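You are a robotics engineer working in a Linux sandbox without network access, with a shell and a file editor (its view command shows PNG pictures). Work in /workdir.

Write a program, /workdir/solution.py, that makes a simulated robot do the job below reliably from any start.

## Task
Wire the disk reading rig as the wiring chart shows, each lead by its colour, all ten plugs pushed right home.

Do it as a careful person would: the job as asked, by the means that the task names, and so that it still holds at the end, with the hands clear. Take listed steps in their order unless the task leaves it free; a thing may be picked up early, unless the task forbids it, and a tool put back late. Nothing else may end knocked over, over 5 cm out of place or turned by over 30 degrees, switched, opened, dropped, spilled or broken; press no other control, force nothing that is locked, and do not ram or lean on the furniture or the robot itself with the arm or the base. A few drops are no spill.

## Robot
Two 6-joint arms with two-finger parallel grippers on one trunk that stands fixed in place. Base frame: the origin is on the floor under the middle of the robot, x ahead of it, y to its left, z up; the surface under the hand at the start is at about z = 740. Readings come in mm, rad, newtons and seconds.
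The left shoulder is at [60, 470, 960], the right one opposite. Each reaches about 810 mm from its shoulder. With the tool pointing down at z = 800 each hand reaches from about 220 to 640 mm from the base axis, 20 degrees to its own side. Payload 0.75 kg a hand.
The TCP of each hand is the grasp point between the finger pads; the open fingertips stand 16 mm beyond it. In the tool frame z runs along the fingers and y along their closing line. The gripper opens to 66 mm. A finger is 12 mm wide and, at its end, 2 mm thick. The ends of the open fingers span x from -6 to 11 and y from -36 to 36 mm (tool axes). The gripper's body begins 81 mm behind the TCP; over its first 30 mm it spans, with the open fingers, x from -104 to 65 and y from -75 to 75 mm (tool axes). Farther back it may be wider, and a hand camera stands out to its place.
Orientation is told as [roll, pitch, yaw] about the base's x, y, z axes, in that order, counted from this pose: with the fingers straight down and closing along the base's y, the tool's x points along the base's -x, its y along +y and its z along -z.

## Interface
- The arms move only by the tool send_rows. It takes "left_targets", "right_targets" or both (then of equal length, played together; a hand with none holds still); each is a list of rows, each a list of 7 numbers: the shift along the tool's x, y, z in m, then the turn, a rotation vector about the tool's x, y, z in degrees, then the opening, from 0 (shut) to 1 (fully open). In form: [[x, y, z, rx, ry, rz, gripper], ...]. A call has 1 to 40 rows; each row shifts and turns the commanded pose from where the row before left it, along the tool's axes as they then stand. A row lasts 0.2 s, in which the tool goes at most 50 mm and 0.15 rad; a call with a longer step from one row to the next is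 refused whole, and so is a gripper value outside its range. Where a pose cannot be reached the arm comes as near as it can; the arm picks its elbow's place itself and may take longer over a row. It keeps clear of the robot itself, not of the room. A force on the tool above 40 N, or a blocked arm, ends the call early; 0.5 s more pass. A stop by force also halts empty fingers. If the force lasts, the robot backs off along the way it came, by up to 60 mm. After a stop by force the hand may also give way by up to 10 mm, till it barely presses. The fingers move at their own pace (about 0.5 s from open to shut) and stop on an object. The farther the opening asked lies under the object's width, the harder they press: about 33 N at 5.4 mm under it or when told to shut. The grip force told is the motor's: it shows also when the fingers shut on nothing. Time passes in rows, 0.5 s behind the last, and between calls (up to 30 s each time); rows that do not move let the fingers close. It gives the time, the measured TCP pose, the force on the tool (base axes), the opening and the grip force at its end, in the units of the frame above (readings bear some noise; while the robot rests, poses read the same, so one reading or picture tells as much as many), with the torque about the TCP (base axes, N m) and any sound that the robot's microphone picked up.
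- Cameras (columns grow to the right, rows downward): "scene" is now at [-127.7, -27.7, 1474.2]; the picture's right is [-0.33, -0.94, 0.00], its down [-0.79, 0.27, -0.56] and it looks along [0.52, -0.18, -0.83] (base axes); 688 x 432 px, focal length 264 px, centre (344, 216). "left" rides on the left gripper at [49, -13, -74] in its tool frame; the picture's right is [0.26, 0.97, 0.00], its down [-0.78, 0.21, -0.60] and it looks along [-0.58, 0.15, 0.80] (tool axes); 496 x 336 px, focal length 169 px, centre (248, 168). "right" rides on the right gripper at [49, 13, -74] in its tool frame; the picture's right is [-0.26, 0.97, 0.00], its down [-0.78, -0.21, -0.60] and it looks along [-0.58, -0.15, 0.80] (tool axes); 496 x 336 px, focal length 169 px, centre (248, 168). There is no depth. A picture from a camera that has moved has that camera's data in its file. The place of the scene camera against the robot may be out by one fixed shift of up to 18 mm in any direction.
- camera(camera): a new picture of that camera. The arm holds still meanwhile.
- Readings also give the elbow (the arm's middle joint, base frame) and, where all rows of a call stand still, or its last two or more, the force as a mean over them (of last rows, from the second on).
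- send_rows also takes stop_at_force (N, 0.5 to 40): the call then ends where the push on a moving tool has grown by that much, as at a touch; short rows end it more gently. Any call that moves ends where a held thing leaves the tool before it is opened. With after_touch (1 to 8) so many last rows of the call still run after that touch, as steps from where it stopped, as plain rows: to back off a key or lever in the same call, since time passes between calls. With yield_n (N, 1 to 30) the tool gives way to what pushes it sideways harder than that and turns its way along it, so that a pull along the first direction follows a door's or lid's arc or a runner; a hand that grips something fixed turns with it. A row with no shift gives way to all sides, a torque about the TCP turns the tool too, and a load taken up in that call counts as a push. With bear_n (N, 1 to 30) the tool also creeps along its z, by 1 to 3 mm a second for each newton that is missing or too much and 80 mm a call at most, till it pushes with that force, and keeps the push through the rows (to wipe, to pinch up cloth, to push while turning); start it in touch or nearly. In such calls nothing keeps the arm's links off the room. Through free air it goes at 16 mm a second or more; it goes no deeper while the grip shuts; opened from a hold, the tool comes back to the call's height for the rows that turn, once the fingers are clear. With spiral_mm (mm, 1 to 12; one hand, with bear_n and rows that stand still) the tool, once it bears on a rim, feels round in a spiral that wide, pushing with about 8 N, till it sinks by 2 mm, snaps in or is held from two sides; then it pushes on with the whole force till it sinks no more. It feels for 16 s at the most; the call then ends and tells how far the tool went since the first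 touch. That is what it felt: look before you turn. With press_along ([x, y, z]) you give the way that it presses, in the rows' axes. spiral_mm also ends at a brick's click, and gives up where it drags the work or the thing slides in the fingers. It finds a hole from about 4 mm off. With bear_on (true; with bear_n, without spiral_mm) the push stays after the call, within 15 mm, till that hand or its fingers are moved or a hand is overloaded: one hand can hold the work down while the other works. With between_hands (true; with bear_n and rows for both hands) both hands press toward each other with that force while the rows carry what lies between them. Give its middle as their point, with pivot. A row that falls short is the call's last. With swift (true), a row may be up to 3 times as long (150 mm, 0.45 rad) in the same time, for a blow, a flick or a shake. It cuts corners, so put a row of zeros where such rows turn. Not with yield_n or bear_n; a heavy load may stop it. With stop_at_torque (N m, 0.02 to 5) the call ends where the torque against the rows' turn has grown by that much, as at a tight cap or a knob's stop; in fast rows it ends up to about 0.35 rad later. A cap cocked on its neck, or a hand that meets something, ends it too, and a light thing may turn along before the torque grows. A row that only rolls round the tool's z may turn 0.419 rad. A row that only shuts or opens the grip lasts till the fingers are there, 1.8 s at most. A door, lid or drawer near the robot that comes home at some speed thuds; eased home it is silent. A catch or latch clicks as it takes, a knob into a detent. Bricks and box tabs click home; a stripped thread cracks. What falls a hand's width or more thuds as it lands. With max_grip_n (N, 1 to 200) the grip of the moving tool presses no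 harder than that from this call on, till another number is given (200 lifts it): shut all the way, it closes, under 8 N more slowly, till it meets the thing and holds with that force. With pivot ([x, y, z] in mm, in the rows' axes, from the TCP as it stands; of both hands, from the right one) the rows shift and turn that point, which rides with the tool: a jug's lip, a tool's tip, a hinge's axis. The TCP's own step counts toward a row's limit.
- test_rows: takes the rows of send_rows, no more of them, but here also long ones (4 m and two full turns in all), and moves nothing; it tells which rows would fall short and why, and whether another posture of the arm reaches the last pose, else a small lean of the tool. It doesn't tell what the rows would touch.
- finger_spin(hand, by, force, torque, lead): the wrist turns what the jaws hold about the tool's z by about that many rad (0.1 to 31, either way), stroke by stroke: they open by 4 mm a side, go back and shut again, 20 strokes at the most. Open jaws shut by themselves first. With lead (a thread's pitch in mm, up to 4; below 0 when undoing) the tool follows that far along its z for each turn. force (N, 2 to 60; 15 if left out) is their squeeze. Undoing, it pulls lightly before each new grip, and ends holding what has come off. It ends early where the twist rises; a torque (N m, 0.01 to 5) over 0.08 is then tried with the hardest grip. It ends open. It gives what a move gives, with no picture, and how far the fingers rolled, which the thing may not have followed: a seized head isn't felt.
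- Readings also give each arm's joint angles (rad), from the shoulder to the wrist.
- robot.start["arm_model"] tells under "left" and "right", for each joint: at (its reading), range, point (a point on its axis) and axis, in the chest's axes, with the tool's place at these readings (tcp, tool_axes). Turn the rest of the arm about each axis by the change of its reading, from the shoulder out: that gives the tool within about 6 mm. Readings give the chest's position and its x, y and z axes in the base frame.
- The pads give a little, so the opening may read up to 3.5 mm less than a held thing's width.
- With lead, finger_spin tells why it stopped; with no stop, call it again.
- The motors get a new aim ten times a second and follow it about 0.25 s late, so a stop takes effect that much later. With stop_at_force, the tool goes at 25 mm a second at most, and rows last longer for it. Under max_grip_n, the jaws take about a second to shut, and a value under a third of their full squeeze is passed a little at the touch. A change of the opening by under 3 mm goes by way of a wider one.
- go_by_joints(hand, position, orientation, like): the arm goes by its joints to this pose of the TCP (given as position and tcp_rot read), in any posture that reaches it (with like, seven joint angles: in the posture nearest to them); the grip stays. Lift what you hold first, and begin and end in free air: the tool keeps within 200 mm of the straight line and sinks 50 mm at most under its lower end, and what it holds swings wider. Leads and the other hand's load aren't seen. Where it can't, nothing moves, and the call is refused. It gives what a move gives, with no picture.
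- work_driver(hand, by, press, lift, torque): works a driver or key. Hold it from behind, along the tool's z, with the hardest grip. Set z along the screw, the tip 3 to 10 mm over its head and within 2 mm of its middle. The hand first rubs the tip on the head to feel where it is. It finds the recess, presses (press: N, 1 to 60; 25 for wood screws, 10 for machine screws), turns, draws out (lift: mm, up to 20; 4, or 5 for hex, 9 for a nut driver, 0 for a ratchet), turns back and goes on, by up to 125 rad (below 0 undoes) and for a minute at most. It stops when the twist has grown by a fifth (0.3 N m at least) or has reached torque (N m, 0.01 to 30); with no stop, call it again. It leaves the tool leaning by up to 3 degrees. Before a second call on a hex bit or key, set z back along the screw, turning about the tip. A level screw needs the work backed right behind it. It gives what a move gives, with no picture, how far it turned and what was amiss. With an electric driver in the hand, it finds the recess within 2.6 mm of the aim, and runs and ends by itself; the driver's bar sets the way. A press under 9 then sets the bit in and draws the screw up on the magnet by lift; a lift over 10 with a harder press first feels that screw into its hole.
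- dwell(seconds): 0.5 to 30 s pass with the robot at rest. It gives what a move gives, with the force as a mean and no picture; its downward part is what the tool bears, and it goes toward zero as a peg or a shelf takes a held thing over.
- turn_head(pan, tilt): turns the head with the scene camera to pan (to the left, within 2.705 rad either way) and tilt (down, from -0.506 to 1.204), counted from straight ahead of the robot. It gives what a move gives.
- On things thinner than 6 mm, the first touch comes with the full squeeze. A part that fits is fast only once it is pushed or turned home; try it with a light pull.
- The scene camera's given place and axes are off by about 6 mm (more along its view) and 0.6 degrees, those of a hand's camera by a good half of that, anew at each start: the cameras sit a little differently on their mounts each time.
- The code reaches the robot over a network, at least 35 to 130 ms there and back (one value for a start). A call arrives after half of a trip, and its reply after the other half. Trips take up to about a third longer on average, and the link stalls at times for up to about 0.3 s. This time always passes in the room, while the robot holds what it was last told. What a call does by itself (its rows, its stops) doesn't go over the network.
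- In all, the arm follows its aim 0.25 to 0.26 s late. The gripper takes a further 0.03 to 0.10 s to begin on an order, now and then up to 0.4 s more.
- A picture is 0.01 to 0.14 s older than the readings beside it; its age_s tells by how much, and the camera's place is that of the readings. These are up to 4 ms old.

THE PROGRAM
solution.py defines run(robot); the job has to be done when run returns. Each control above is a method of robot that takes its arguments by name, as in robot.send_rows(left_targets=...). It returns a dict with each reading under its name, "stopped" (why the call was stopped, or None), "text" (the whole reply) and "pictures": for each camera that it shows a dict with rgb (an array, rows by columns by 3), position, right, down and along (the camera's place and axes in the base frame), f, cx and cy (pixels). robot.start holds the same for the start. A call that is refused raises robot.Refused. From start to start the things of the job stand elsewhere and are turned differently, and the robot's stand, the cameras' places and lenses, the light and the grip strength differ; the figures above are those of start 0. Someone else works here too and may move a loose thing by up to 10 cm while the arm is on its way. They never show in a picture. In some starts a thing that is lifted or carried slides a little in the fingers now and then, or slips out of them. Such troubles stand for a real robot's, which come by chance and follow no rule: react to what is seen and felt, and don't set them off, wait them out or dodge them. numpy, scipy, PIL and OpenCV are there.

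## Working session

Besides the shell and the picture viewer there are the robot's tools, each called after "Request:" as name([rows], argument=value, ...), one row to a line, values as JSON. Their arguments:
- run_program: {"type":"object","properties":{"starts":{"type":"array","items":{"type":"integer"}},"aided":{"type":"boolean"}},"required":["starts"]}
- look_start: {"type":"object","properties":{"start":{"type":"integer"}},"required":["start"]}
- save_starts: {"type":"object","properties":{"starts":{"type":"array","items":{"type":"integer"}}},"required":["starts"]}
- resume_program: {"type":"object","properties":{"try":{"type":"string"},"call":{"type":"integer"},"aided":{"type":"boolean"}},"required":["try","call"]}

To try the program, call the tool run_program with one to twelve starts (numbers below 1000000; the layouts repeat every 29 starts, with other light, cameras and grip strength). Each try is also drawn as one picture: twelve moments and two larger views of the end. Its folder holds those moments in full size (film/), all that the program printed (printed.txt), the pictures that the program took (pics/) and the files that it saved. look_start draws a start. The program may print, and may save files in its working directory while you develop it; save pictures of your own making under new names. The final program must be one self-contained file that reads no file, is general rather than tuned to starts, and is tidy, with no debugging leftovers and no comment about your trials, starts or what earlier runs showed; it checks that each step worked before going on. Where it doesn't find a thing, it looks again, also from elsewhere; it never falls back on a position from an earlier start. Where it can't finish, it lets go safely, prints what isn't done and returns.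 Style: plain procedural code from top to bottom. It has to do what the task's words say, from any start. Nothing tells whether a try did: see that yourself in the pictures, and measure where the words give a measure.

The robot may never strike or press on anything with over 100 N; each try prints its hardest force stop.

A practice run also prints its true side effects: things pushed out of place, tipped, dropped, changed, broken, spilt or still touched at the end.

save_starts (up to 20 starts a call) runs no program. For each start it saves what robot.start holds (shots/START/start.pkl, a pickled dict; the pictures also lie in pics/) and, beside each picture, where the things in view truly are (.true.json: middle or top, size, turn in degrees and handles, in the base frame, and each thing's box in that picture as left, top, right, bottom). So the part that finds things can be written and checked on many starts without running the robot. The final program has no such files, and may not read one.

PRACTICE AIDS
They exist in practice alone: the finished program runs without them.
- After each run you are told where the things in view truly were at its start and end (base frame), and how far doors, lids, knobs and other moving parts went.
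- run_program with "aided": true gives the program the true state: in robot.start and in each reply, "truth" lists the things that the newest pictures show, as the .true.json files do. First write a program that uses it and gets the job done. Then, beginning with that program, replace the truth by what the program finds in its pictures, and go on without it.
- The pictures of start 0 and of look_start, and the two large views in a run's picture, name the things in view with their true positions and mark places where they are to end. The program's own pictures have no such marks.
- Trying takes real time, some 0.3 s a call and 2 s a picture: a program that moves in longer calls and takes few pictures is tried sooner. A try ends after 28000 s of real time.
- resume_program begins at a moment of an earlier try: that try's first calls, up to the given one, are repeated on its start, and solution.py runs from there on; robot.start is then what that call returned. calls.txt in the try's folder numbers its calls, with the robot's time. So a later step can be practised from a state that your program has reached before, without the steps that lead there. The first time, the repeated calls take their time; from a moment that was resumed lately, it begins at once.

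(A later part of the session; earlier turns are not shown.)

View /workdir/v/charts.png

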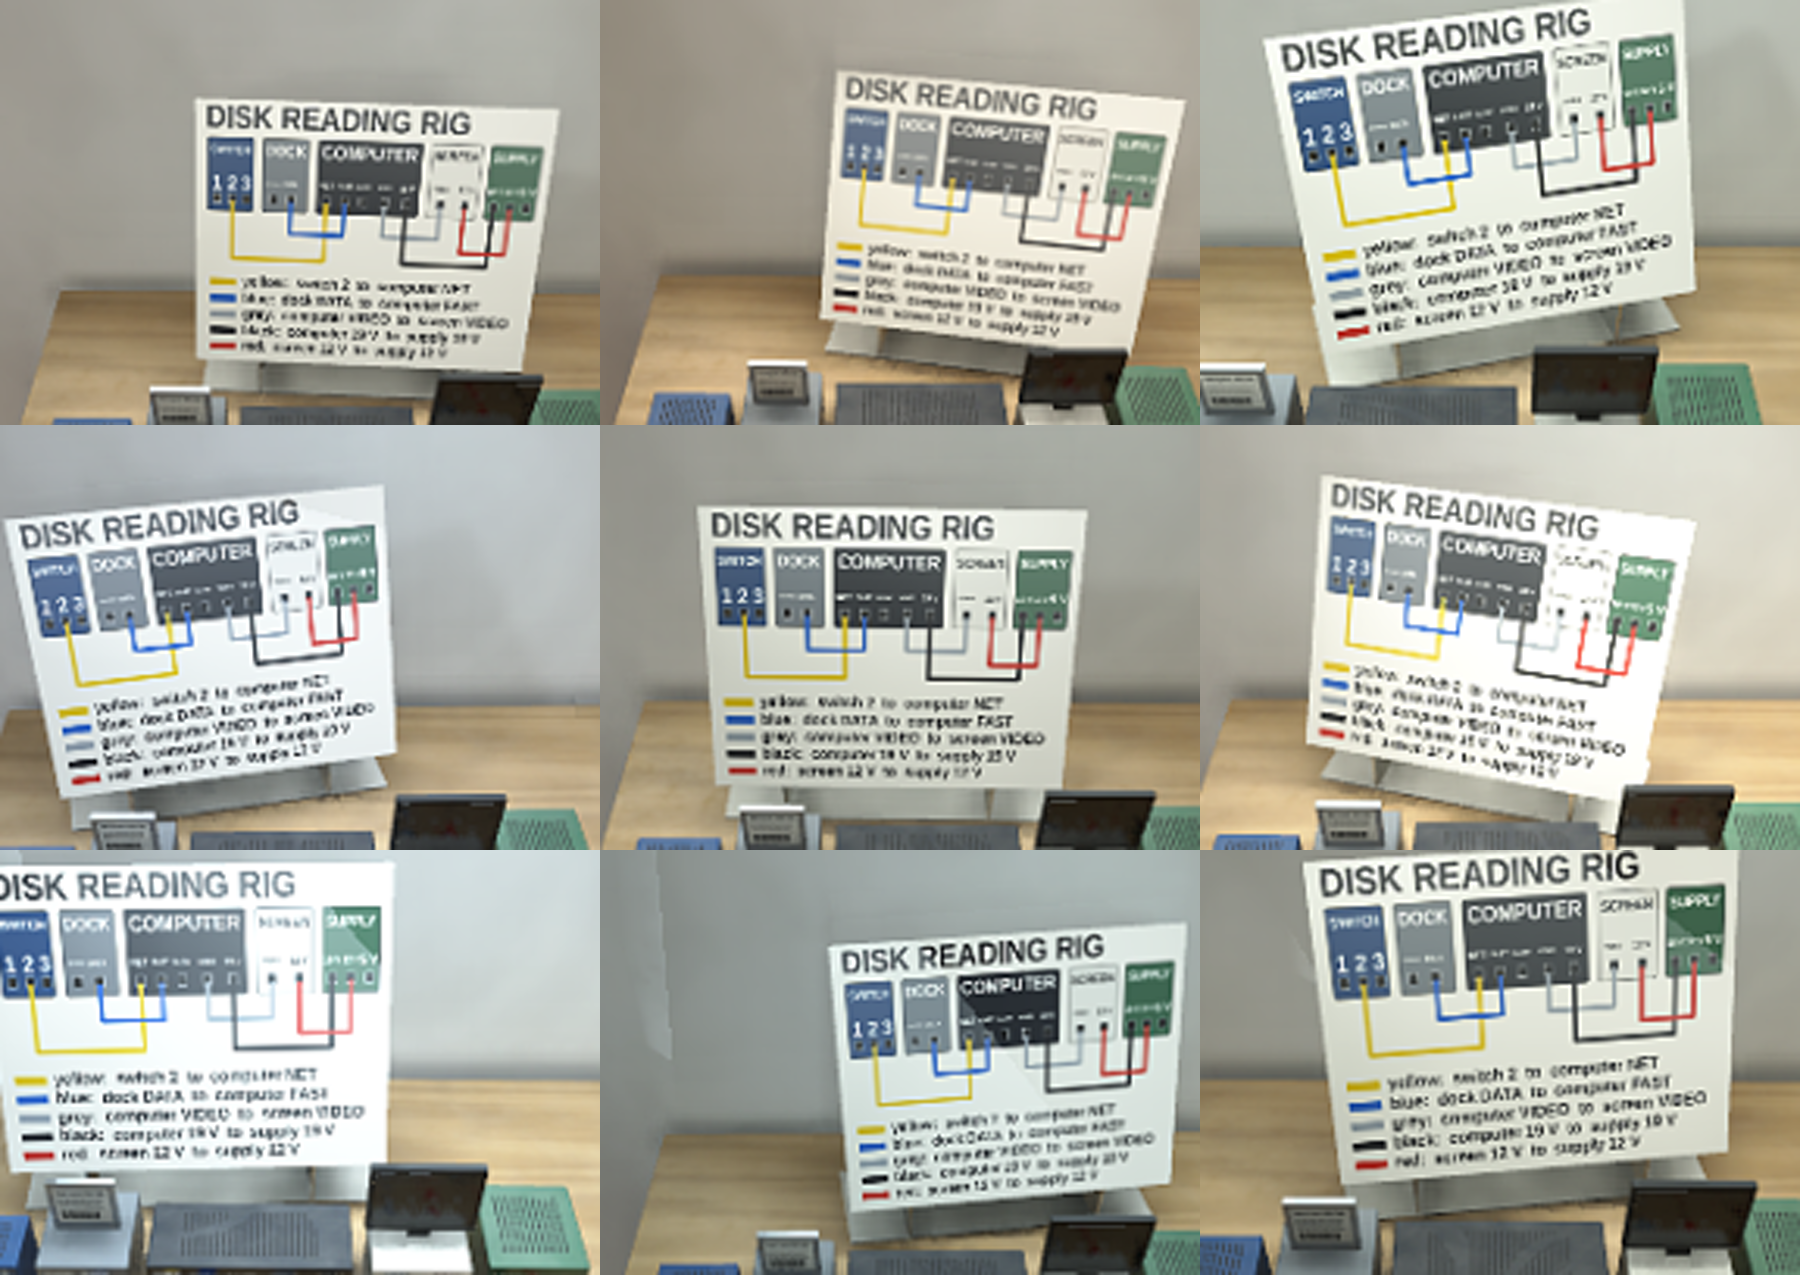

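Request:
run_program(starts=[290,291,292,293,294,295,296,297,298,299,300,301])

```text
start 290: the program ran to its end; ended at 611 s after 413 calls; force stops 0; side effects: none; picture: runs/027_start290/film.png
truly, at the start (base frame, mm): yellow network lead middle [325.0, 156.0, 743.0]; yellow network plug middle [409.0, 222.0, 746.0], turned -66.0 degrees; yellow network plug middle [430.0, 175.0, 746.0], turned -65.0 degrees; blue data lead middle [266.0, 102.0, 744.0]; blue data plug middle [371.0, 109.0, 745.0], turned -99.0 degrees; blue data plug middle [362.0, 57.0, 745.0], turned -101.0 degrees; grey video lead middle [353.0, -65.0, 746.0]; grey video plug middle [432.0, 6.0, 746.0], turned -62.0 degrees; grey video plug middle [457.0, -39.0, 746.0], turned -62.0 degrees; black power lead middle [299.0, -75.0, 743.0]; black power plug middle [401.0, -101.0, 746.0], turned -119.0 degrees; black power plug middle [376.0, -147.0, 746.0], turned -119.0 degrees; red power lead middle [290.0, -202.0, 743.0]; red power plug middle [388.0, -241.0, 746.0], turned -126.0 degrees; red power plug middle [357.0, -283.0, 746.0], turned -126.0 degrees
truly, at the end (base frame, mm): yellow network lead middle [395.0, 169.0, 765.0]; yellow network plug middle [488.0, 268.0, 780.0], turned -90.0 degrees; yellow network plug middle [488.0, 70.0, 780.0], turned -90.0 degrees; blue data lead middle [387.0, 88.0, 761.0]; blue data plug middle [485.0, 144.0, 780.0], turned -90.0 degrees; blue data plug middle [485.0, 32.0, 780.0], turned -90.0 degrees; grey video lead middle [385.0, -109.0, 763.0]; grey video plug middle [485.0, -51.0, 780.0], turned -90.0 degrees; grey video plug middle [485.0, -168.0, 780.0], turned -90.0 degrees; black power lead middle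 [393.0, -188.0, 764.0]; black power plug middle [487.0, -97.0, 780.0], turned -90.0 degrees; black power plug middle [487.0, -278.0, 780.0], turned -90.0 degrees; red power lead middle [387.0, -265.0, 761.0]; red power plug middle [487.0, -218.0, 780.0], turned -90.0 degrees; red power plug middle [487.0, -312.0, 780.0], turned -90.0 degrees
All ten plugs are home.

start 291: the program ran to its end; ended at 401 s after 288 calls; force stops 0; side effects: none; picture: runs/027_start291/film.png
truly, at the start (base frame, mm): yellow network lead middle [280.0, 178.0, 743.0]; yellow network plug middle [364.0, 244.0, 746.0], turned -66.0 degrees; yellow network plug middle [385.0, 197.0, 746.0], turned -66.0 degrees; blue data lead middle [347.0, 90.0, 743.0]; blue data plug middle [444.0, 130.0, 745.0], turned -82.0 degrees; blue data plug middle [451.0, 79.0, 745.0], turned -82.0 degrees; grey video lead middle [347.0, -59.0, 743.0]; grey video plug middle [434.0, -1.0, 746.0], turned -71.0 degrees; grey video plug middle [451.0, -50.0, 746.0], turned -71.0 degrees; black power lead middle [287.0, -171.0, 743.0]; black power plug middle [384.0, -131.0, 746.0], turned -79.0 degrees; black power plug middle [392.0, -182.0, 746.0], turned -84.0 degrees; red power lead middle [297.0, -274.0, 743.0]; red power plug middle [397.0, -249.0, 746.0], turned -87.0 degrees; red power plug middle [400.0, -301.0, 746.0], turned -93.0 degrees
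truly, at the end (base frame, mm): yellow network lead middle [395.0, 170.0, 765.0]; yellow network plug middle [488.0, 268.0, 780.0], turned -90.0 degrees; yellow network plug middle [488.0, 70.0, 780.0], turned -90.0 degrees; blue data lead middle [387.0, 88.0, 761.0]; blue data plug middle [485.0, 144.0, 780.0], turned -90.0 degrees; blue data plug middle [485.0, 32.0, 780.0], turned -90.0 degrees; grey video lead middle [386.0, -110.0, 762.0]; grey video plug middle [485.0, -51.0, 780.0], turned -90.0 degrees; grey video plug middle [486.0, -168.0, 780.0], turned -90.0 degrees; black power lead middle [393.0, -188.0, 764.0]; black power plug middle [487.0, -97.0, 780.0], turned -90.0 degrees; black power plug middle [487.0, -278.0, 780.0], turned -90.0 degrees; red power lead middle [387.0, -264.0, 760.0]; red power plug middle [487.0, -218.0, 780.0], turned -90.0 degrees; red power plug middle [487.0, -312.0, 780.0], turned -90.0 degrees
All ten plugs are home.

start 292: the program ran to its end; ended at 481 s after 336 calls; force stops 0; side effects: none; picture: runs/027_start292/film.png
truly, at the start (base frame, mm): yellow network lead middle [366.0, 300.0, 743.0]; yellow network plug middle [471.0, 278.0, 746.0], turned -116.0 degrees; yellow network plug middle [448.0, 231.0, 746.0], turned -116.0 degrees; blue data lead middle [367.0, 81.0, 743.0]; blue data plug middle [469.0, 105.0, 745.0], turned -91.0 degrees; blue data plug middle [468.0, 53.0, 745.0], turned -91.0 degrees; grey video lead middle [357.0, -63.0, 744.0]; grey video plug middle [464.0, -29.0, 746.0], turned -87.0 degrees; grey video plug middle [453.0, -75.0, 746.0], turned -79.0 degrees; black power lead middle [352.0, -151.0, 745.0]; black power plug middle [449.0, -116.0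, 746.0], turned -87.0 degrees; black power plug middle [458.0, -172.0, 746.0], turned -86.0 degrees; red power lead middle [391.0, -304.0, 743.0]; red power plug middle [468.0, -231.0, 746.0], turned -61.0 degrees; red power plug middle [493.0, -277.0, 746.0], turned -61.0 degrees
truly, at the end (base frame, mm): yellow network lead middle [445.0, 168.0, 765.0]; yellow network plug middle [538.0, 268.0, 780.0], turned -90.0 degrees; yellow network plug middle [538.0, 70.0, 780.0], turned -90.0 degrees; blue data lead middle [437.0, 88.0, 761.0]; blue data plug middle [535.0, 144.0, 780.0], turned -90.0 degrees; blue data plug middle [536.0, 32.0, 780.0], turned -90.0 degrees; grey video lead middle [437.0, -109.0, 760.0]; grey video plug middle [535.0, -50.0, 780.0], turned -90.0 degrees; grey video plug middle [536.0, -168.0, 780.0], turned -90.0 degrees; black power lead middle [442.0, -187.0, 766.0]; black power plug middle [537.0, -97.0, 780.0], turned -90.0 degrees; black power plug middle [537.0, -278.0, 780.0], turned -90.0 degrees; red power lead middle [437.0, -265.0, 761.0]; red power plug middle [537.0, -218.0, 780.0], turned -90.0 degrees; red power plug middle [537.0, -312.0, 780.0], turned -90.0 degrees
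All ten plugs are home.

start 293: the program ran to its end; ended at 687 s after 437 calls; force stops 0; side effects: none; picture: runs/027_start293/film.png
truly, at the start (base frame, mm): yellow network lead middle [255.0, 249.0, 744.0]; yellow network plug middle [354.0, 293.0, 746.0], turned -80.0 degrees; yellow network plug middle [360.0, 239.0, 747.0], turned -81.0 degrees; blue data lead middle [300.0, 186.0, 743.0]; blue data plug middle [405.0, 185.0, 745.0], turned -106.0 degrees; blue data plug middle [392.0, 134.0, 745.0], turned -105.0 degrees; grey video lead middle [351.0, 89.0, 743.0]; grey video plug middle [456.0, 105.0, 746.0], turned -99.0 degrees; grey video plug middle [448.0, 53.0, 746.0], turned -99.0 degrees; black power lead middle [336.0, -24.0, 743.0]; black power plug middle [442.0, -23.0, 746.0], turned -103.0 degrees; black power plug middle [430.0, -73.0, 746.0], turned -103.0 degrees; red power lead middle [254.0, -166.0, 742.0]; red power plug middle [359.0, -156.0, 746.0], turned -99.0 degrees; red power plug middle [351.0, -207.0, 746.0], turned -99.0 degrees
truly, at the end (base frame, mm): yellow network lead middle [395.0, 218.0, 765.0]; yellow network plug middle [489.0, 318.0, 780.0], turned -90.0 degrees; yellow network plug middle [489.0, 120.0, 780.0], turned -90.0 degrees; blue data lead middle [387.0, 138.0, 761.0]; blue data plug middle [485.0, 194.0, 780.0], turned -90.0 degrees; blue data plug middle [485.0, 82.0, 780.0], turned -90.0 degrees; grey video lead middle [387.0, -67.0, 759.0]; grey video plug middle [485.0, -1.0, 779.0], turned -90.0 degrees; grey video plug middle [485.0, -118.0, 780.0], turned -90.0 degrees; black power lead middle [393.0, -138.0, 763.0]; black power plug middle [487.0, -47.0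, 780.0], turned -90.0 degrees; black power plug middle [487.0, -228.0, 780.0], turned -90.0 degrees; red power lead middle [387.0, -215.0, 760.0]; red power plug middle [487.0, -168.0, 780.0], turned -90.0 degrees; red power plug middle [487.0, -262.0, 780.0], turned -90.0 degrees; pink t-shirt middle [377.0, -656.0, 768.0], its own corners (two of the hem, then the upper outer ends) [[314.0, -638.0, 742.0], [343.0, -725.0, 742.0], [373.0, -752.0, 741.0], [333.0, -574.0, 741.0]], the middle of its top edge [477.0, -677.0, 742.0], 20% lying open
All ten plugs are home.

start 294: the program ran to its end; ended at 526 s after 347 calls; force stops 0; side effects: none; picture: runs/027_start294/film.png
truly, at the start (base frame, mm): yellow network lead middle [287.0, 131.0, 743.0]; yellow network plug middle [393.0, 142.0, 746.0], turned -98.0 degrees; yellow network plug middle [386.0, 90.0, 746.0], turned -98.0 degrees; blue data lead middle [352.0, -36.0, 743.0]; blue data plug middle [429.0, 34.0, 745.0], turned -60.0 degrees; blue data plug middle [454.0, -11.0, 745.0], turned -60.0 degrees; grey video lead middle [291.0, -135.0, 743.0]; grey video plug middle [385.0, -88.0, 746.0], turned -77.0 degrees; grey video plug middle [397.0, -138.0, 746.0], turned -77.0 degrees; black power lead middle [305.0, -268.0, 743.0]; black power plug middle [408.0, -245.0, 746.0], turned -92.0 degrees; black power plug middle [407.0, -297.0, 746.0], turned -92.0 degrees; red power lead middle [292.0, -391.0, 743.0]; red power plug middle [387.0, -346.0, 746.0], turned -79.0 degrees; red power plug middle [397.0, -397.0, 746.0], turned -79.0 degrees
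truly, at the end (base frame, mm): yellow network lead middle [395.0, 69.0, 765.0]; yellow network plug middle [489.0, 168.0, 780.0], turned -90.0 degrees; yellow network plug middle [488.0, -30.0, 780.0], turned -90.0 degrees; blue data lead middle [387.0, -10.0, 761.0]; blue data plug middle [485.0, 44.0, 780.0], turned -90.0 degrees; blue data plug middle [485.0, -68.0, 780.0], turned -90.0 degrees; grey video lead middle [386.0, -210.0, 765.0]; grey video plug middle [485.0, -151.0, 781.0], turned -90.0 degrees; grey video plug middle [485.0, -268.0, 780.0], turned -90.0 degrees; black power lead middle [393.0, -287.0, 765.0]; black power plug middle [487.0, -197.0, 780.0], turned -90.0 degrees; black power plug middle [487.0, -378.0, 780.0], turned -90.0 degrees; red power lead middle [387.0, -365.0, 762.0]; red power plug middle [486.0, -318.0, 781.0], turned -90.0 degrees; red power plug middle [487.0, -412.0, 780.0], turned -90.0 degrees; wiring chart middle [717.0, -129.0, 906.0], turned -91.0 degrees
All ten plugs are home.

start 295: the program ran to its end; ended at 466 s after 332 calls; force stops 0; side effects: none; picture: runs/027_start295/film.png
truly, at the start (base frame, mm): yellow network lead middle [337.0, 210.0, 743.0]; yellow network plug middle [424.0, 273.0, 746.0], turned -68.0 degrees; yellow network plug middle [443.0, 225.0, 746.0], turned -67.0 degrees; blue data lead middle [287.0, 124.0, 744.0]; blue data plug middle [383.0, 162.0, 745.0], turned -81.0 degrees; blue data plug middle [393.0, 111.0, 745.0], turned -88.0 degrees; grey video lead middle [318.0, -23.0, 744.0]; grey video plug middle [397.0, 47.0, 746.0], turned -63.0 degrees; grey video plug middle [421.0, 1.0, 746.0], turned -62.0 degrees; black power lead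 middle [294.0, -88.0, 743.0]; black power plug middle [399.0, -78.0, 746.0], turned -99.0 degrees; black power plug middle [392.0, -130.0, 746.0], turned -99.0 degrees; red power lead middle [265.0, -184.0, 743.0]; red power plug middle [369.0, -167.0, 746.0], turned -95.0 degrees; red power plug middle [365.0, -218.0, 746.0], turned -95.0 degrees; wiring chart middle [760.0, 5.0, 906.0], turned -86.0 degrees
truly, at the end (base frame, mm): yellow network lead middle [395.0, 220.0, 765.0]; yellow network plug middle [489.0, 318.0, 780.0], turned -90.0 degrees; yellow network plug middle [489.0, 120.0, 780.0], turned -90.0 degrees; blue data lead middle [387.0, 138.0, 760.0]; blue data plug middle [486.0, 194.0, 780.0], turned -90.0 degrees; blue data plug middle [485.0, 82.0, 780.0], turned -90.0 degrees; grey video lead middle [389.0, -72.0, 765.0]; grey video plug middle [485.0, -1.0, 780.0], turned -90.0 degrees; grey video plug middle [486.0, -118.0, 780.0], turned -90.0 degrees; black power lead middle [403.0, -152.0, 764.0]; black power plug middle [487.0, -47.0, 780.0], turned -89.0 degrees; black power plug middle [487.0, -228.0, 780.0], turned -90.0 degrees; red power lead middle [387.0, -215.0, 760.0]; red power plug middle [487.0, -168.0, 780.0], turned -90.0 degrees; red power plug middle [487.0, -262.0, 780.0], turned -90.0 degrees; pink t-shirt middle [377.0, -656.0, 768.0], its own corners (two of the hem, then the upper outer ends) [[314.0, -638.0, 742.0], [343.0, -725.0, 742.0], [373.0, -752.0, 741.0], [333.0, -574.0, 741.0]], the middle of its top edge [477.0, -677.0, 742.0], 20% lying open
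All ten plugs are home.

start 296: the program ran to its end; ended at 450 s after 311 calls; force stops 0; side effects: none; picture: runs/027_start296/film.png
truly, at the start (base frame, mm): yellow network lead middle [253.0, 152.0, 743.0]; yellow network plug middle [337.0, 218.0, 746.0], turned -66.0 degrees; yellow network plug middle [358.0, 171.0, 746.0], turned -66.0 degrees; blue data lead middle [311.0, 130.0, 746.0]; blue data plug middle [417.0, 119.0, 745.0], turned -110.0 degrees; blue data plug middle [400.0, 70.0, 745.0], turned -110.0 degrees; grey video lead middle [310.0, -54.0, 743.0]; grey video plug middle [393.0, 8.0, 746.0], turned -69.0 degrees; grey video plug middle [415.0, -39.0, 746.0], turned -67.0 degrees; black power lead middle [267.0, -159.0, 743.0]; black power plug middle [360.0, -116.0, 746.0], turned -78.0 degrees; black power plug middle [369.0, -146.0, 746.0], turned -73.0 degrees; red power lead middle [305.0, -333.0, 743.0]; red power plug middle [392.0, -274.0, 746.0], turned -70.0 degrees; red power plug middle [410.0, -322.0, 746.0], turned -70.0 degrees
truly, at the end (base frame, mm): yellow network lead middle [395.0, 169.0, 768.0]; yellow network plug middle [489.0, 268.0, 780.0], turned -90.0 degrees; yellow network plug middle [489.0, 70.0, 780.0], turned -90.0 degrees; blue data lead middle [386.0, 88.0, 763.0]; blue data plug middle [486.0, 144.0, 780.0], turned -90.0 degrees; blue data plug middle [485.0, 32.0, 780.0], turned -90.0 degrees; grey video lead middle [386.0, -109.0, 765.0]; grey video plug middle [485.0, -51.0, 781.0], turned -90.0 degrees; grey video plug middle [485.0, -168.0, 780.0], turned -90.0 degrees; black power lead middle [393.0, -187.0, 764.0]; black power plug middle [487.0, -97.0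, 780.0], turned -90.0 degrees; black power plug middle [487.0, -278.0, 780.0], turned -90.0 degrees; red power lead middle [387.0, -264.0, 761.0]; red power plug middle [487.0, -218.0, 780.0], turned -90.0 degrees; red power plug middle [487.0, -312.0, 780.0], turned -90.0 degrees
All ten plugs are home.

start 297: the program ran to its end; ended at 639 s after 449 calls; force stops 0; side effects: none; picture: runs/027_start297/film.png
truly, at the start (base frame, mm): yellow network lead middle [350.0, 179.0, 744.0]; yellow network plug middle [459.0, 210.0, 746.0], turned -87.0 degrees; yellow network plug middle [449.0, 153.0, 747.0], turned -88.0 degrees; blue data lead middle [363.0, 98.0, 744.0]; blue data plug middle [461.0, 111.0, 745.0], turned -99.0 degrees; blue data plug middle [466.0, 62.0, 745.0], turned -98.0 degrees; grey video lead middle [363.0, -94.0, 743.0]; grey video plug middle [435.0, -18.0, 746.0], turned -58.0 degrees; grey video plug middle [463.0, -62.0, 746.0], turned -58.0 degrees; black power lead middle [354.0, -192.0, 744.0]; black power plug middle [455.0, -157.0, 746.0], turned -84.0 degrees; black power plug middle [457.0, -208.0, 746.0], turned -86.0 degrees; red power lead middle [383.0, -264.0, 743.0]; red power plug middle [489.0, -256.0, 746.0], turned -99.0 degrees; red power plug middle [479.0, -307.0, 746.0], turned -100.0 degrees
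truly, at the end (base frame, mm): yellow network lead middle [447.0, 168.0, 760.0]; yellow network plug middle [539.0, 268.0, 780.0], turned -90.0 degrees; yellow network plug middle [539.0, 70.0, 780.0], turned -90.0 degrees; blue data lead middle [437.0, 88.0, 761.0]; blue data plug middle [535.0, 144.0, 780.0], turned -90.0 degrees; blue data plug middle [536.0, 32.0, 780.0], turned -90.0 degrees; grey video lead middle [436.0, -109.0, 764.0]; grey video plug middle [535.0, -51.0, 780.0], turned -90.0 degrees; grey video plug middle [535.0, -168.0, 780.0], turned -90.0 degrees; black power lead middle [443.0, -186.0, 764.0]; black power plug middle [537.0, -97.0, 780.0], turned -90.0 degrees; black power plug middle [537.0, -278.0, 780.0], turned -91.0 degrees; red power lead middle [437.0, -265.0, 761.0]; red power plug middle [537.0, -218.0, 780.0], turned -91.0 degrees; red power plug middle [537.0, -312.0, 780.0], turned -90.0 degrees
All ten plugs are home.

start 298: the program ran to its end; ended at 435 s after 287 calls; force stops 0; side effects: none; picture: runs/027_start298/film.png
truly, at the start (base frame, mm): yellow network lead middle [296.0, 224.0, 743.0]; yellow network plug middle [391.0, 275.0, 746.0], turned -76.0 degrees; yellow network plug middle [404.0, 224.0, 746.0], turned -76.0 degrees; blue data lead middle [334.0, 111.0, 743.0]; blue data plug middle [437.0, 131.0, 745.0], turned -94.0 degrees; blue data plug middle [434.0, 79.0, 745.0], turned -94.0 degrees; grey video lead middle [292.0, -58.0, 743.0]; grey video plug middle [381.0, -3.0, 746.0], turned -73.0 degrees; grey video plug middle [397.0, -53.0, 746.0], turned -73.0 degrees; black power lead middle [289.0, -153.0, 743.0]; black power plug middle [378.0, -97.0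, 746.0], turned -72.0 degrees; black power plug middle [394.0, -146.0, 746.0], turned -72.0 degrees; red power lead middle [265.0, -299.0, 743.0]; red power plug middle [344.0, -229.0, 746.0], turned -63.0 degrees; red power plug middle [368.0, -275.0, 746.0], turned -63.0 degrees; wiring chart middle [756.0, 53.0, 906.0], turned -86.0 degrees
truly, at the end (base frame, mm): yellow network lead middle [395.0, 168.0, 765.0]; yellow network plug middle [489.0, 268.0, 780.0], turned -90.0 degrees; yellow network plug middle [488.0, 70.0, 780.0], turned -90.0 degrees; blue data lead middle [387.0, 88.0, 760.0]; blue data plug middle [486.0, 144.0, 780.0], turned -90.0 degrees; blue data plug middle [485.0, 32.0, 780.0], turned -90.0 degrees; grey video lead middle [386.0, -109.0, 763.0]; grey video plug middle [485.0, -51.0, 780.0], turned -90.0 degrees; grey video plug middle [485.0, -168.0, 780.0], turned -90.0 degrees; black power lead middle [393.0, -188.0, 764.0]; black power plug middle [487.0, -97.0, 780.0], turned -90.0 degrees; black power plug middle [487.0, -278.0, 780.0], turned -90.0 degrees; red power lead middle [387.0, -265.0, 761.0]; red power plug middle [487.0, -218.0, 780.0], turned -90.0 degrees; red power plug middle [487.0, -312.0, 780.0], turned -90.0 degrees
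All ten plugs are home.

start 299: the program ran to its end; ended at 465 s after 309 calls; force stops 0; side effects: none; picture: runs/027_start299/film.png
truly, at the start (base frame, mm): yellow network lead middle [262.0, 277.0, 743.0]; yellow network plug middle [365.0, 306.0, 746.0], turned -88.0 degrees; yellow network plug middle [367.0, 254.0, 746.0], turned -88.0 degrees; blue data lead middle [276.0, 129.0, 743.0]; blue data plug middle [375.0, 164.0, 745.0], turned -85.0 degrees; blue data plug middle [380.0, 113.0, 745.0], turned -85.0 degrees; grey video lead middle [355.0, 128.0, 747.0]; grey video plug middle [461.0, 112.0, 746.0], turned -113.0 degrees; grey video plug middle [440.0, 65.0, 746.0], turned -113.0 degrees; black power lead middle [355.0, -4.0, 743.0]; black power plug middle [457.0, 24.0, 746.0], turned -89.0 degrees; black power plug middle [458.0, -28.0, 746.0], turned -89.0 degrees; red power lead middle [346.0, -245.0, 743.0]; red power plug middle [451.0, -245.0, 746.0], turned -104.0 degrees; red power plug middle [439.0, -295.0, 746.0], turned -104.0 degrees
truly, at the end (base frame, mm): yellow network lead middle [395.0, 220.0, 765.0]; yellow network plug middle [488.0, 318.0, 780.0], turned -90.0 degrees; yellow network plug middle [488.0, 120.0, 780.0], turned -90.0 degrees; blue data lead middle [387.0, 138.0, 761.0]; blue data plug middle [485.0, 194.0, 780.0], turned -90.0 degrees; blue data plug middle [485.0, 82.0, 780.0], turned -90.0 degrees; grey video lead middle [385.0, -59.0, 766.0]; grey video plug middle [485.0, -1.0, 780.0], turned -90.0 degrees; grey video plug middle [486.0, -118.0, 780.0], turned -90.0 degrees; black power lead middle [393.0, -138.0, 765.0]; black power plug middle [487.0, -47.0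, 780.0], turned -90.0 degrees; black power plug middle [487.0, -228.0, 780.0], turned -90.0 degrees; red power lead middle [387.0, -215.0, 761.0]; red power plug middle [487.0, -168.0, 780.0], turned -90.0 degrees; red power plug middle [487.0, -262.0, 780.0], turned -90.0 degrees; pink t-shirt middle [377.0, -656.0, 768.0], its own corners (two of the hem, then the upper outer ends) [[314.0, -638.0, 742.0], [343.0, -725.0, 742.0], [373.0, -752.0, 741.0], [333.0, -573.0, 741.0]], the middle of its top edge [477.0, -676.0, 742.0], 20% lying open
All ten plugs are home.

start 300: the program ran to its end; ended at 488 s after 341 calls; force stops 0; side effects: none; picture: runs/027_start300/film.png
truly, at the start (base frame, mm): yellow network lead middle [319.0, 158.0, 743.0]; yellow network plug middle [386.0, 241.0, 746.0], turned -53.0 degrees; yellow network plug middle [417.0, 200.0, 746.0], turned -53.0 degrees; blue data lead middle [395.0, 48.0, 743.0]; blue data plug middle [478.0, 113.0, 745.0], turned -66.0 degrees; blue data plug middle [499.0, 66.0, 745.0], turned -66.0 degrees; grey video lead middle [371.0, -73.0, 744.0]; grey video plug middle [466.0, -27.0, 746.0], turned -78.0 degrees; grey video plug middle [476.0, -78.0, 746.0], turned -78.0 degrees; black power lead middle [334.0, -115.0, 743.0]; black power plug middle [439.0, -126.0, 746.0], turned -110.0 degrees; black power plug middle [421.0, -175.0, 746.0], turned -110.0 degrees; red power lead middle [395.0, -215.0, 743.0]; red power plug middle [502.0, -235.0, 746.0], turned -122.0 degrees; red power plug middle [475.0, -279.0, 746.0], turned -122.0 degrees
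truly, at the end (base frame, mm): yellow network lead middle [445.0, 170.0, 765.0]; yellow network plug middle [538.0, 268.0, 780.0], turned -90.0 degrees; yellow network plug middle [539.0, 70.0, 780.0], turned -90.0 degrees; blue data lead middle [437.0, 88.0, 760.0]; blue data plug middle [535.0, 144.0, 780.0], turned -90.0 degrees; blue data plug middle [535.0, 32.0, 780.0], turned -90.0 degrees; grey video lead middle [438.0, -112.0, 760.0]; grey video plug middle [535.0, -51.0, 780.0], turned -90.0 degrees; grey video plug middle [536.0, -168.0, 780.0], turned -90.0 degrees; black power lead middle [444.0, -186.0, 761.0]; black power plug middle [537.0, -97.0, 780.0], turned -90.0 degrees; black power plug middle [537.0, -278.0, 780.0], turned -90.0 degrees; red power lead middle [437.0, -275.0, 760.0]; red power plug middle [537.0, -218.0, 780.0], turned -90.0 degrees; red power plug middle [537.0, -312.0, 780.0], turned -90.0 degrees
All ten plugs are home.

start 301: the program ran to its end; ended at 919 s after 574 calls; force stops 0; side effects: none; picture: runs/027_start301/film.png
truly, at the start (base frame, mm): yellow network lead middle [260.0, 215.0, 743.0]; yellow network plug middle [363.0, 185.0, 746.0], turned -120.0 degrees; yellow network plug middle [337.0, 140.0, 746.0], turned -120.0 degrees; blue data lead middle [297.0, 68.0, 743.0]; blue data plug middle [402.0, 62.0, 745.0], turned -108.0 degrees; blue data plug middle [387.0, 12.0, 745.0], turned -108.0 degrees; grey video lead middle [347.0, -141.0, 744.0]; grey video plug middle [425.0, -71.0, 746.0], turned -63.0 degrees; grey video plug middle [449.0, -117.0, 746.0], turned -63.0 degrees; black power lead middle [348.0, -189.0, 744.0]; black power plug middle [451.0,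 -169.0, 746.0], turned -94.0 degrees; black power plug middle [449.0, -223.0, 746.0], turned -94.0 degrees; red power lead middle [340.0, -352.0, 743.0]; red power plug middle [427.0, -293.0, 746.0], turned -70.0 degrees; red power plug middle [445.0, -342.0, 746.0], turned -70.0 degrees
truly, at the end (base frame, mm): yellow network lead middle [395.0, 119.0, 766.0]; yellow network plug middle [488.0, 218.0, 780.0], turned -90.0 degrees; yellow network plug middle [488.0, 20.0, 780.0], turned -90.0 degrees; blue data lead middle [387.0, 38.0, 760.0]; blue data plug middle [485.0, 94.0, 780.0], turned -90.0 degrees; blue data plug middle [486.0, -18.0, 780.0], turned -90.0 degrees; grey video lead middle [393.0, -179.0, 765.0]; grey video plug middle [485.0, -101.0, 781.0], turned -90.0 degrees; grey video plug middle [485.0, -218.0, 780.0], turned -91.0 degrees; black power lead middle [406.0, -252.0, 763.0]; black power plug middle [487.0, -147.0, 780.0], turned -90.0 degrees; black power plug middle [487.0, -328.0, 780.0], turned -90.0 degrees; red power lead middle [387.0, -315.0, 760.0]; red power plug middle [487.0, -268.0, 780.0], turned -90.0 degrees; red power plug middle [487.0, -362.0, 780.0], turned -90.0 degrees
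All ten plugs are home.
```

Request:
run_program(starts=[302,303,304,305,306,307,308,309])

```text
start 302: the program ran to its end; ended at 456 s after 300 calls; force stops 0; side effects: none; picture: runs/028_start302/film.png
truly, at the start (base frame, mm): yellow network lead middle [322.0, 352.0, 743.0]; yellow network plug middle [425.0, 324.0, 746.0], turned -119.0 degrees; yellow network plug middle [400.0, 279.0, 746.0], turned -119.0 degrees; blue data lead middle [321.0, 95.0, 743.0]; blue data plug middle [406.0, 157.0, 745.0], turned -68.0 degrees; blue data plug middle [425.0, 109.0, 745.0], turned -70.0 degrees; grey video lead middle [321.0, 35.0, 745.0]; grey video plug middle [423.0, 54.0, 746.0], turned -96.0 degrees; grey video plug middle [421.0, 2.0, 746.0], turned -93.0 degrees; black power lead middle [346.0, -105.0, 743.0]; black power plug middle [438.0, -54.0, 746.0], turned -76.0 degrees; black power plug middle [451.0, -105.0, 746.0], turned -75.0 degrees; red power lead middle [285.0, -154.0, 744.0]; red power plug middle [390.0, -164.0, 746.0], turned -110.0 degrees; red power plug middle [373.0, -213.0, 746.0], turned -110.0 degrees
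truly, at the end (base frame, mm): yellow network lead middle [396.0, 218.0, 764.0]; yellow network plug middle [489.0, 318.0, 780.0], turned -90.0 degrees; yellow network plug middle [488.0, 120.0, 780.0], turned -90.0 degrees; blue data lead middle [387.0, 138.0, 760.0]; blue data plug middle [485.0, 194.0, 779.0], turned -90.0 degrees; blue data plug middle [486.0, 82.0, 780.0], turned -90.0 degrees; grey video lead middle [386.0, -60.0, 763.0]; grey video plug middle [485.0, -1.0, 780.0], turned -90.0 degrees; grey video plug middle [485.0, -118.0, 780.0], turned -90.0 degrees; black power lead middle [393.0, -138.0, 764.0]; black power plug middle [487.0, -47.0, 780.0], turned -90.0 degrees; black power plug middle [487.0, -228.0, 780.0], turned -90.0 degrees; red power lead middle [387.0, -215.0, 761.0]; red power plug middle [487.0, -168.0, 780.0], turned -90.0 degrees; red power plug middle [487.0, -262.0, 780.0], turned -90.0 degrees; pink t-shirt middle [377.0, -656.0, 768.0], its own corners (two of the hem, then the upper outer ends) [[314.0, -638.0, 742.0], [343.0, -725.0, 742.0], [373.0, -752.0, 741.0], [333.0, -574.0, 741.0]], the middle of its top edge [477.0, -677.0, 742.0], 20% lying open
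All ten plugs are home.

start 303: the program ran to its end; ended at 457 s after 312 calls; force stops 0; side effects: none; picture: runs/028_start303/film.png
truly, at the start (base frame, mm): yellow network lead middle [339.0, 288.0, 743.0]; yellow network plug middle [444.0, 302.0, 746.0], turned -97.0 degrees; yellow network plug middle [439.0, 250.0, 746.0], turned -95.0 degrees; blue data lead middle [328.0, 192.0, 743.0]; blue data plug middle [433.0, 190.0, 745.0], turned -104.0 degrees; blue data plug middle [421.0, 143.0, 745.0], turned -108.0 degrees; grey video lead middle [292.0, 33.0, 743.0]; grey video plug middle [397.0, 37.0, 746.0], turned -102.0 degrees; grey video plug middle [386.0, -13.0, 746.0], turned -102.0 degrees; black power lead middle [354.0, -114.0, 743.0]; black power plug middle [458.0, -98.0, 746.0], turned -96.0 degrees; black power plug middle [453.0, -150.0, 746.0], turned -96.0 degrees; red power lead middle [318.0, -286.0, 743.0]; red power plug middle [409.0, -233.0, 746.0], turned -74.0 degrees; red power plug middle [423.0, -283.0, 746.0], turned -74.0 degrees
truly, at the end (base frame, mm): yellow network lead middle [395.0, 219.0, 764.0]; yellow network plug middle [488.0, 318.0, 780.0], turned -90.0 degrees; yellow network plug middle [489.0, 120.0, 780.0], turned -90.0 degrees; blue data lead middle [387.0, 138.0, 760.0]; blue data plug middle [485.0, 194.0, 780.0], turned -90.0 degrees; blue data plug middle [485.0, 82.0, 780.0], turned -90.0 degrees; grey video lead middle [386.0, -60.0, 761.0]; grey video plug middle [485.0, -1.0, 779.0], turned -90.0 degrees; grey video plug middle [485.0, -118.0, 780.0], turned -90.0 degrees; black power lead middle [393.0, -137.0, 763.0]; black power plug middle [487.0, -47.0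, 780.0], turned -90.0 degrees; black power plug middle [487.0, -228.0, 780.0], turned -90.0 degrees; red power lead middle [387.0, -215.0, 760.0]; red power plug middle [487.0, -168.0, 780.0], turned -90.0 degrees; red power plug middle [487.0, -262.0, 780.0], turned -90.0 degrees; pink t-shirt middle [377.0, -656.0, 768.0], its own corners (two of the hem, then the upper outer ends) [[314.0, -638.0, 742.0], [343.0, -725.0, 742.0], [373.0, -752.0, 741.0], [333.0, -574.0, 741.0]], the middle of its top edge [477.0, -677.0, 742.0], 20% lying open
All ten plugs are home.

start 304: the program ran to its end; ended at 601 s after 389 calls; force stops 0; side effects: none; picture: runs/028_start304/film.png
truly, at the start (base frame, mm): yellow network lead middle [309.0, 260.0, 744.0]; yellow network plug middle [395.0, 323.0, 746.0], turned -66.0 degrees; yellow network plug middle [417.0, 274.0, 747.0], turned -69.0 degrees; blue data lead middle [388.0, 209.0, 743.0]; blue data plug middle [486.0, 246.0, 745.0], turned -84.0 degrees; blue data plug middle [492.0, 194.0, 745.0], turned -84.0 degrees; grey video lead middle [374.0, 53.0, 743.0]; grey video plug middle [450.0, 125.0, 746.0], turned -66.0 degrees; grey video plug middle [475.0, 78.0, 746.0], turned -58.0 degrees; black power lead middle [391.0, 42.0, 744.0]; black power plug middle [490.0, 9.0, 746.0], turned -124.0 degrees; black power plug middle [460.0, -41.0, 746.0], turned -127.0 degrees; red power lead middle [367.0, -176.0, 743.0]; red power plug middle [462.0, -130.0, 746.0], turned -78.0 degrees; red power plug middle [472.0, -180.0, 746.0], turned -78.0 degrees
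truly, at the end (base frame, mm): yellow network lead middle [446.0, 268.0, 765.0]; yellow network plug middle [539.0, 368.0, 780.0], turned -90.0 degrees; yellow network plug middle [539.0, 170.0, 780.0], turned -90.0 degrees; blue data lead middle [437.0, 188.0, 760.0]; blue data plug middle [536.0, 244.0, 780.0], turned -90.0 degrees; blue data plug middle [536.0, 132.0, 780.0], turned -90.0 degrees; grey video lead middle [437.0, -9.0, 760.0]; grey video plug middle [535.0, 49.0, 780.0], turned -90.0 degrees; grey video plug middle [535.0, -68.0, 780.0], turned -90.0 degrees; black power lead middle [442.0, -86.0, 765.0]; black power plug middle [537.0, 3.0, 780.0], turned -90.0 degrees; black power plug middle [537.0, -178.0, 780.0], turned -91.0 degrees; red power lead middle [437.0, -164.0, 761.0]; red power plug middle [537.0, -118.0, 780.0], turned -90.0 degrees; pink t-shirt middle [427.0, -606.0, 768.0], its own corners (two of the hem, then the upper outer ends) [[364.0, -588.0, 742.0], [393.0, -675.0, 742.0], [423.0, -702.0, 741.0], [383.0, -524.0, 741.0]], the middle of its top edge [527.0, -627.0, 742.0], 20% lying open
All ten plugs are home.

start 305: the program ran to its end; ended at 628 s after 446 calls; force stops 0; side effects: none; picture: runs/028_start305/film.png
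truly, at the start (base frame, mm): yellow network lead middle [299.0, 206.0, 744.0]; yellow network plug middle [401.0, 246.0, 746.0], turned -83.0 degrees; yellow network plug middle [403.0, 196.0, 747.0], turned -80.0 degrees; blue data lead middle [326.0, 136.0, 744.0]; blue data plug middle [429.0, 157.0, 745.0], turned -93.0 degrees; blue data plug middle [427.0, 105.0, 745.0], turned -94.0 degrees; grey video lead middle [299.0, -43.0, 743.0]; grey video plug middle [384.0, 18.0, 746.0], turned -69.0 degrees; grey video plug middle [403.0, -30.0, 746.0], turned -69.0 degrees; black power lead middle [343.0, -84.0, 744.0]; black power plug middle [448.0, -72.0, 746.0], turned -98.0 degrees; black power plug middle [441.0, -124.0, 746.0], turned -98.0 degrees; red power lead middle [329.0, -297.0, 743.0]; red power plug middle [417.0, -239.0, 746.0], turned -71.0 degrees; red power plug middle [434.0, -288.0, 746.0], turned -71.0 degrees
truly, at the end (base frame, mm): yellow network lead middle [396.0, 169.0, 762.0]; yellow network plug middle [489.0, 268.0, 780.0], turned -90.0 degrees; yellow network plug middle [488.0, 70.0, 780.0], turned -90.0 degrees; blue data lead middle [387.0, 88.0, 761.0]; blue data plug middle [486.0, 144.0, 780.0], turned -90.0 degrees; blue data plug middle [486.0, 32.0, 780.0], turned -90.0 degrees; grey video lead middle [387.0, -109.0, 760.0]; grey video plug middle [486.0, -51.0, 780.0], turned -90.0 degrees; grey video plug middle [485.0, -168.0, 780.0], turned -90.0 degrees; black power lead middle [392.0, -187.0, 765.0]; black power plug middle [487.0, -97.0, 780.0], turned -89.0 degrees; black power plug middle [486.0, -278.0, 779.0], turned -91.0 degrees; red power lead middle [387.0, -265.0, 761.0]; red power plug middle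 [487.0, -218.0, 780.0], turned -90.0 degrees; red power plug middle [487.0, -312.0, 780.0], turned -90.0 degrees
All ten plugs are home.

start 306: the program ran to its end; ended at 440 s after 301 calls; force stops 0; side effects: none; picture: runs/028_start306/film.png
truly, at the start (base frame, mm): yellow network lead middle [286.0, 185.0, 743.0]; yellow network plug middle [388.0, 150.0, 746.0], turned -123.0 degrees; yellow network plug middle [359.0, 106.0, 746.0], turned -123.0 degrees; blue data lead middle [297.0, 30.0, 743.0]; blue data plug middle [401.0, 44.0, 745.0], turned -96.0 degrees; blue data plug middle [395.0, -7.0, 745.0], turned -96.0 degrees; grey video lead middle [254.0, -58.0, 743.0]; grey video plug middle [359.0, -59.0, 746.0], turned -105.0 degrees; grey video plug middle [346.0, -109.0, 746.0], turned -105.0 degrees; black power lead middle [252.0, -186.0, 743.0]; black power plug middle [358.0, -186.0, 746.0], turned -104.0 degrees; black power plug middle [345.0, -236.0, 746.0], turned -104.0 degrees; red power lead middle [289.0, -373.0, 743.0]; red power plug middle [374.0, -311.0, 746.0], turned -69.0 degrees; red power plug middle [393.0, -360.0, 746.0], turned -69.0 degrees
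truly, at the end (base frame, mm): yellow network lead middle [345.0, 119.0, 765.0]; yellow network plug middle [439.0, 218.0, 780.0], turned -90.0 degrees; yellow network plug middle [439.0, 20.0, 780.0], turned -90.0 degrees; blue data lead middle [337.0, 38.0, 760.0]; blue data plug middle [436.0, 94.0, 780.0], turned -90.0 degrees; blue data plug middle [435.0, -18.0, 780.0], turned -90.0 degrees; grey video lead middle [336.0, -160.0, 763.0]; grey video plug middle [435.0, -101.0, 780.0], turned -90.0 degrees; grey video plug middle [436.0, -218.0, 780.0], turned -90.0 degrees; black power lead middle [343.0, -237.0, 764.0]; black power plug middle [437.0, -147.0, 780.0], turned -90.0 degrees; black power plug middle [437.0, -328.0, 780.0], turned -90.0 degrees; red power lead middle [337.0, -315.0, 761.0]; red power plug middle [437.0, -268.0, 780.0], turned -90.0 degrees; red power plug middle [437.0, -362.0, 780.0], turned -90.0 degrees
All ten plugs are home.

start 307: the program ran to its end; ended at 498 s after 343 calls; force stops 0; side effects: none; picture: runs/028_start307/film.png
truly, at the start (base frame, mm): yellow network lead middle [324.0, 220.0, 743.0]; yellow network plug middle [431.0, 219.0, 746.0], turned -105.0 degrees; yellow network plug middle [418.0, 169.0, 746.0], turned -105.0 degrees; blue data lead middle [303.0, 38.0, 743.0]; blue data plug middle [380.0, 106.0, 745.0], turned -65.0 degrees; blue data plug middle [408.0, 60.0, 745.0], turned -64.0 degrees; grey video lead middle [302.0, 5.0, 745.0]; grey video plug middle [410.0, 8.0, 746.0], turned -102.0 degrees; grey video plug middle [394.0, -41.0, 746.0], turned -103.0 degrees; black power lead middle [352.0, -152.0, 743.0]; black power plug middle [457.0, -144.0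, 746.0], turned -100.0 degrees; black power plug middle [448.0, -195.0, 746.0], turned -100.0 degrees; red power lead middle [350.0, -300.0, 743.0]; red power plug middle [455.0, -291.0, 746.0], turned -99.0 degrees; red power plug middle [447.0, -342.0, 746.0], turned -99.0 degrees
truly, at the end (base frame, mm): yellow network lead middle [395.0, 169.0, 765.0]; yellow network plug middle [489.0, 268.0, 780.0], turned -90.0 degrees; yellow network plug middle [489.0, 70.0, 780.0], turned -90.0 degrees; blue data lead middle [387.0, 88.0, 761.0]; blue data plug middle [485.0, 144.0, 780.0], turned -90.0 degrees; blue data plug middle [485.0, 32.0, 780.0], turned -90.0 degrees; grey video lead middle [386.0, -109.0, 763.0]; grey video plug middle [486.0, -51.0, 780.0], turned -90.0 degrees; grey video plug middle [485.0, -168.0, 780.0], turned -90.0 degrees; black power lead middle [393.0, -187.0, 764.0]; black power plug middle [487.0, -97.0, 780.0], turned -90.0 degrees; black power plug middle [487.0, -278.0, 780.0], turned -90.0 degrees; red power lead middle [387.0, -265.0, 761.0]; red power plug middle [487.0, -218.0, 780.0], turned -90.0 degrees; red power plug middle [487.0, -312.0, 780.0], turned -90.0 degrees
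All ten plugs are home.

start 308: the program ran to its end; ended at 740 s after 447 calls; force stops 0; side effects: none; picture: runs/028_start308/film.png
truly, at the start (base frame, mm): yellow network lead middle [372.0, 306.0, 743.0]; yellow network plug middle [478.0, 322.0, 746.0], turned -95.0 degrees; yellow network plug middle [473.0, 270.0, 746.0], turned -95.0 degrees; blue data lead middle [373.0, 145.0, 744.0]; blue data plug middle [466.0, 201.0, 745.0], turned -74.0 degrees; blue data plug middle [473.0, 150.0, 745.0], turned -72.0 degrees; grey video lead middle [385.0, 118.0, 743.0]; grey video plug middle [489.0, 99.0, 746.0], turned -114.0 degrees; grey video plug middle [467.0, 52.0, 746.0], turned -115.0 degrees; black power lead middle [349.0, -38.0, 745.0]; black power plug middle [436.0, 2.0, 746.0], turned -89.0 degrees; black power plug middle [437.0, -50.0, 746.0], turned -89.0 degrees; red power lead middle [273.0, -109.0, 740.0]; red power plug middle [368.0, -64.0, 746.0], turned -79.0 degrees; red power plug middle [378.0, -115.0, 746.0], turned -79.0 degrees
truly, at the end (base frame, mm): yellow network lead middle [445.0, 270.0, 765.0]; yellow network plug middle [539.0, 368.0, 780.0], turned -90.0 degrees; yellow network plug middle [538.0, 170.0, 780.0], turned -91.0 degrees; blue data lead middle [437.0, 188.0, 761.0]; blue data plug middle [536.0, 244.0, 780.0], turned -90.0 degrees; blue data plug middle [535.0, 132.0, 780.0], turned -90.0 degrees; grey video lead middle [436.0, -9.0, 765.0]; grey video plug middle [535.0, 49.0, 781.0], turned -90.0 degrees; grey video plug middle [535.0, -68.0, 780.0], turned -91.0 degrees; black power lead middle [452.0, -99.0, 765.0]; black power plug middle [537.0, 3.0, 780.0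], turned -89.0 degrees; black power plug middle [537.0, -178.0, 780.0], turned -91.0 degrees; red power lead middle [437.0, -166.0, 760.0]; red power plug middle [537.0, -118.0, 780.0], turned -89.0 degrees; red power plug middle [537.0, -212.0, 780.0], turned -90.0 degrees; pink t-shirt middle [427.0, -606.0, 768.0], its own corners (two of the hem, then the upper outer ends) [[364.0, -588.0, 742.0], [393.0, -675.0, 742.0], [423.0, -702.0, 741.0], [383.0, -524.0, 741.0]], the middle of its top edge [527.0, -627.0, 742.0], 20% lying open
All ten plugs are home.

start 309: the program ran to its end; ended at 560 s after 380 calls; force stops 0; side effects: none; picture: runs/028_start309/film.png
truly, at the start (base frame, mm): yellow network lead middle [297.0, 268.0, 743.0]; yellow network plug middle [404.0, 261.0, 746.0], turned -108.0 degrees; yellow network plug middle [388.0, 211.0, 746.0], turned -108.0 degrees; blue data lead middle [351.0, 96.0, 743.0]; blue data plug middle [436.0, 158.0, 745.0], turned -68.0 degrees; blue data plug middle [455.0, 110.0, 745.0], turned -68.0 degrees; grey video lead middle [345.0, -30.0, 743.0]; grey video plug middle [449.0, -12.0, 746.0], turned -95.0 degrees; grey video plug middle [445.0, -64.0, 746.0], turned -95.0 degrees; black power lead middle [271.0, -127.0, 744.0]; black power plug middle [367.0, -86.0, 746.0], turned -81.0 degrees; black power plug middle [376.0, -137.0, 746.0], turned -81.0 degrees; red power lead middle [315.0, -179.0, 743.0]; red power plug middle [414.0, -216.0, 746.0], turned -125.0 degrees; red power plug middle [384.0, -259.0, 746.0], turned -125.0 degrees; wiring chart middle [780.0, -50.0, 906.0], turned -90.0 degrees
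truly, at the end (base frame, mm): yellow network lead middle [395.0, 170.0, 764.0]; yellow network plug middle [488.0, 268.0, 780.0], turned -90.0 degrees; yellow network plug middle [488.0, 70.0, 780.0], turned -90.0 degrees; blue data lead middle [387.0, 88.0, 760.0]; blue data plug middle [485.0, 144.0, 780.0], turned -90.0 degrees; blue data plug middle [485.0, 32.0, 780.0], turned -90.0 degrees; grey video lead middle [386.0, -109.0, 763.0]; grey video plug middle [485.0, -51.0, 780.0], turned -90.0 degrees; grey video plug middle [486.0, -168.0, 780.0], turned -90.0 degrees; black power lead middle [393.0, -188.0, 762.0]; black power plug middle [486.0, -97.0, 779.0], turned -91.0 degrees; black power plug middle [487.0, -278.0, 780.0], turned -90.0 degrees; red power lead middle [387.0, -265.0, 760.0]; red power plug middle [487.0, -218.0, 780.0], turned -90.0 degrees; red power plug middle [487.0, -312.0, 779.0], turned -90.0 degrees
All ten plugs are home.
```

```bash
cd /workdir; tail -32 runs/028_start304/calls.txt | cut -c1-200; ls runs/028_start304/pics/*.png | tail -14; echo; cat runs/02[678]_*/calls.txt | cut -c1-400 | grep -iE "thud|slip|left the|leaves|stop|crack|fell|block" | sed -E 's/stop_at_force[^ ]*//' | grep -iE "thud|slip|left the|leaves|stop|crack|fell|block" | cut -c1-260 | head -30
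```

```text
358 557.9 s send_rows
359 558.9 s send_rows
360 563.3 s send_rows
361 565.2 s send_rows
362 567.0 s send_rows
363 567.1 s camera
364 568.9 s send_rows
365 569.0 s camera
366 571.3 s send_rows
367 571.5 s camera
368 573.5 s send_rows
369 573.6 s camera
370 575.3 s send_rows
371 575.4 s camera
372 577.4 s send_rows
373 577.5 s camera
374 579.1 s send_rows
375 579.2 s camera
376 581.3 s send_rows
377 584.9 s send_rows
378 587.5 s send_rows
379 587.6 s camera
380 589.9 s send_rows
381 590.0 s camera
382 591.9 s send_rows
383 592.0 s camera
384 593.9 s send_rows
385 594.0 s camera
386 595.7 s send_rows
387 595.8 s camera
388 597.4 s send_rows
389 600.5 s send_rows
runs/028_start304/pics/392_left.png
runs/028_start304/pics/400_left.png
runs/028_start304/pics/407_left.png
runs/028_start304/pics/409_left.png
runs/028_start304/pics/411_left.png
runs/028_start304/pics/413_left.png
runs/028_start304/pics/416_left.png
runs/028_start304/pics/418_left.png
runs/028_start304/pics/420_left.png
runs/028_start304/pics/424_right.png
runs/028_start304/pics/426_right.png
runs/028_start304/pics/428_right.png
runs/028_start304/pics/430_right.png
runs/028_start304/pics/432_right.png
```

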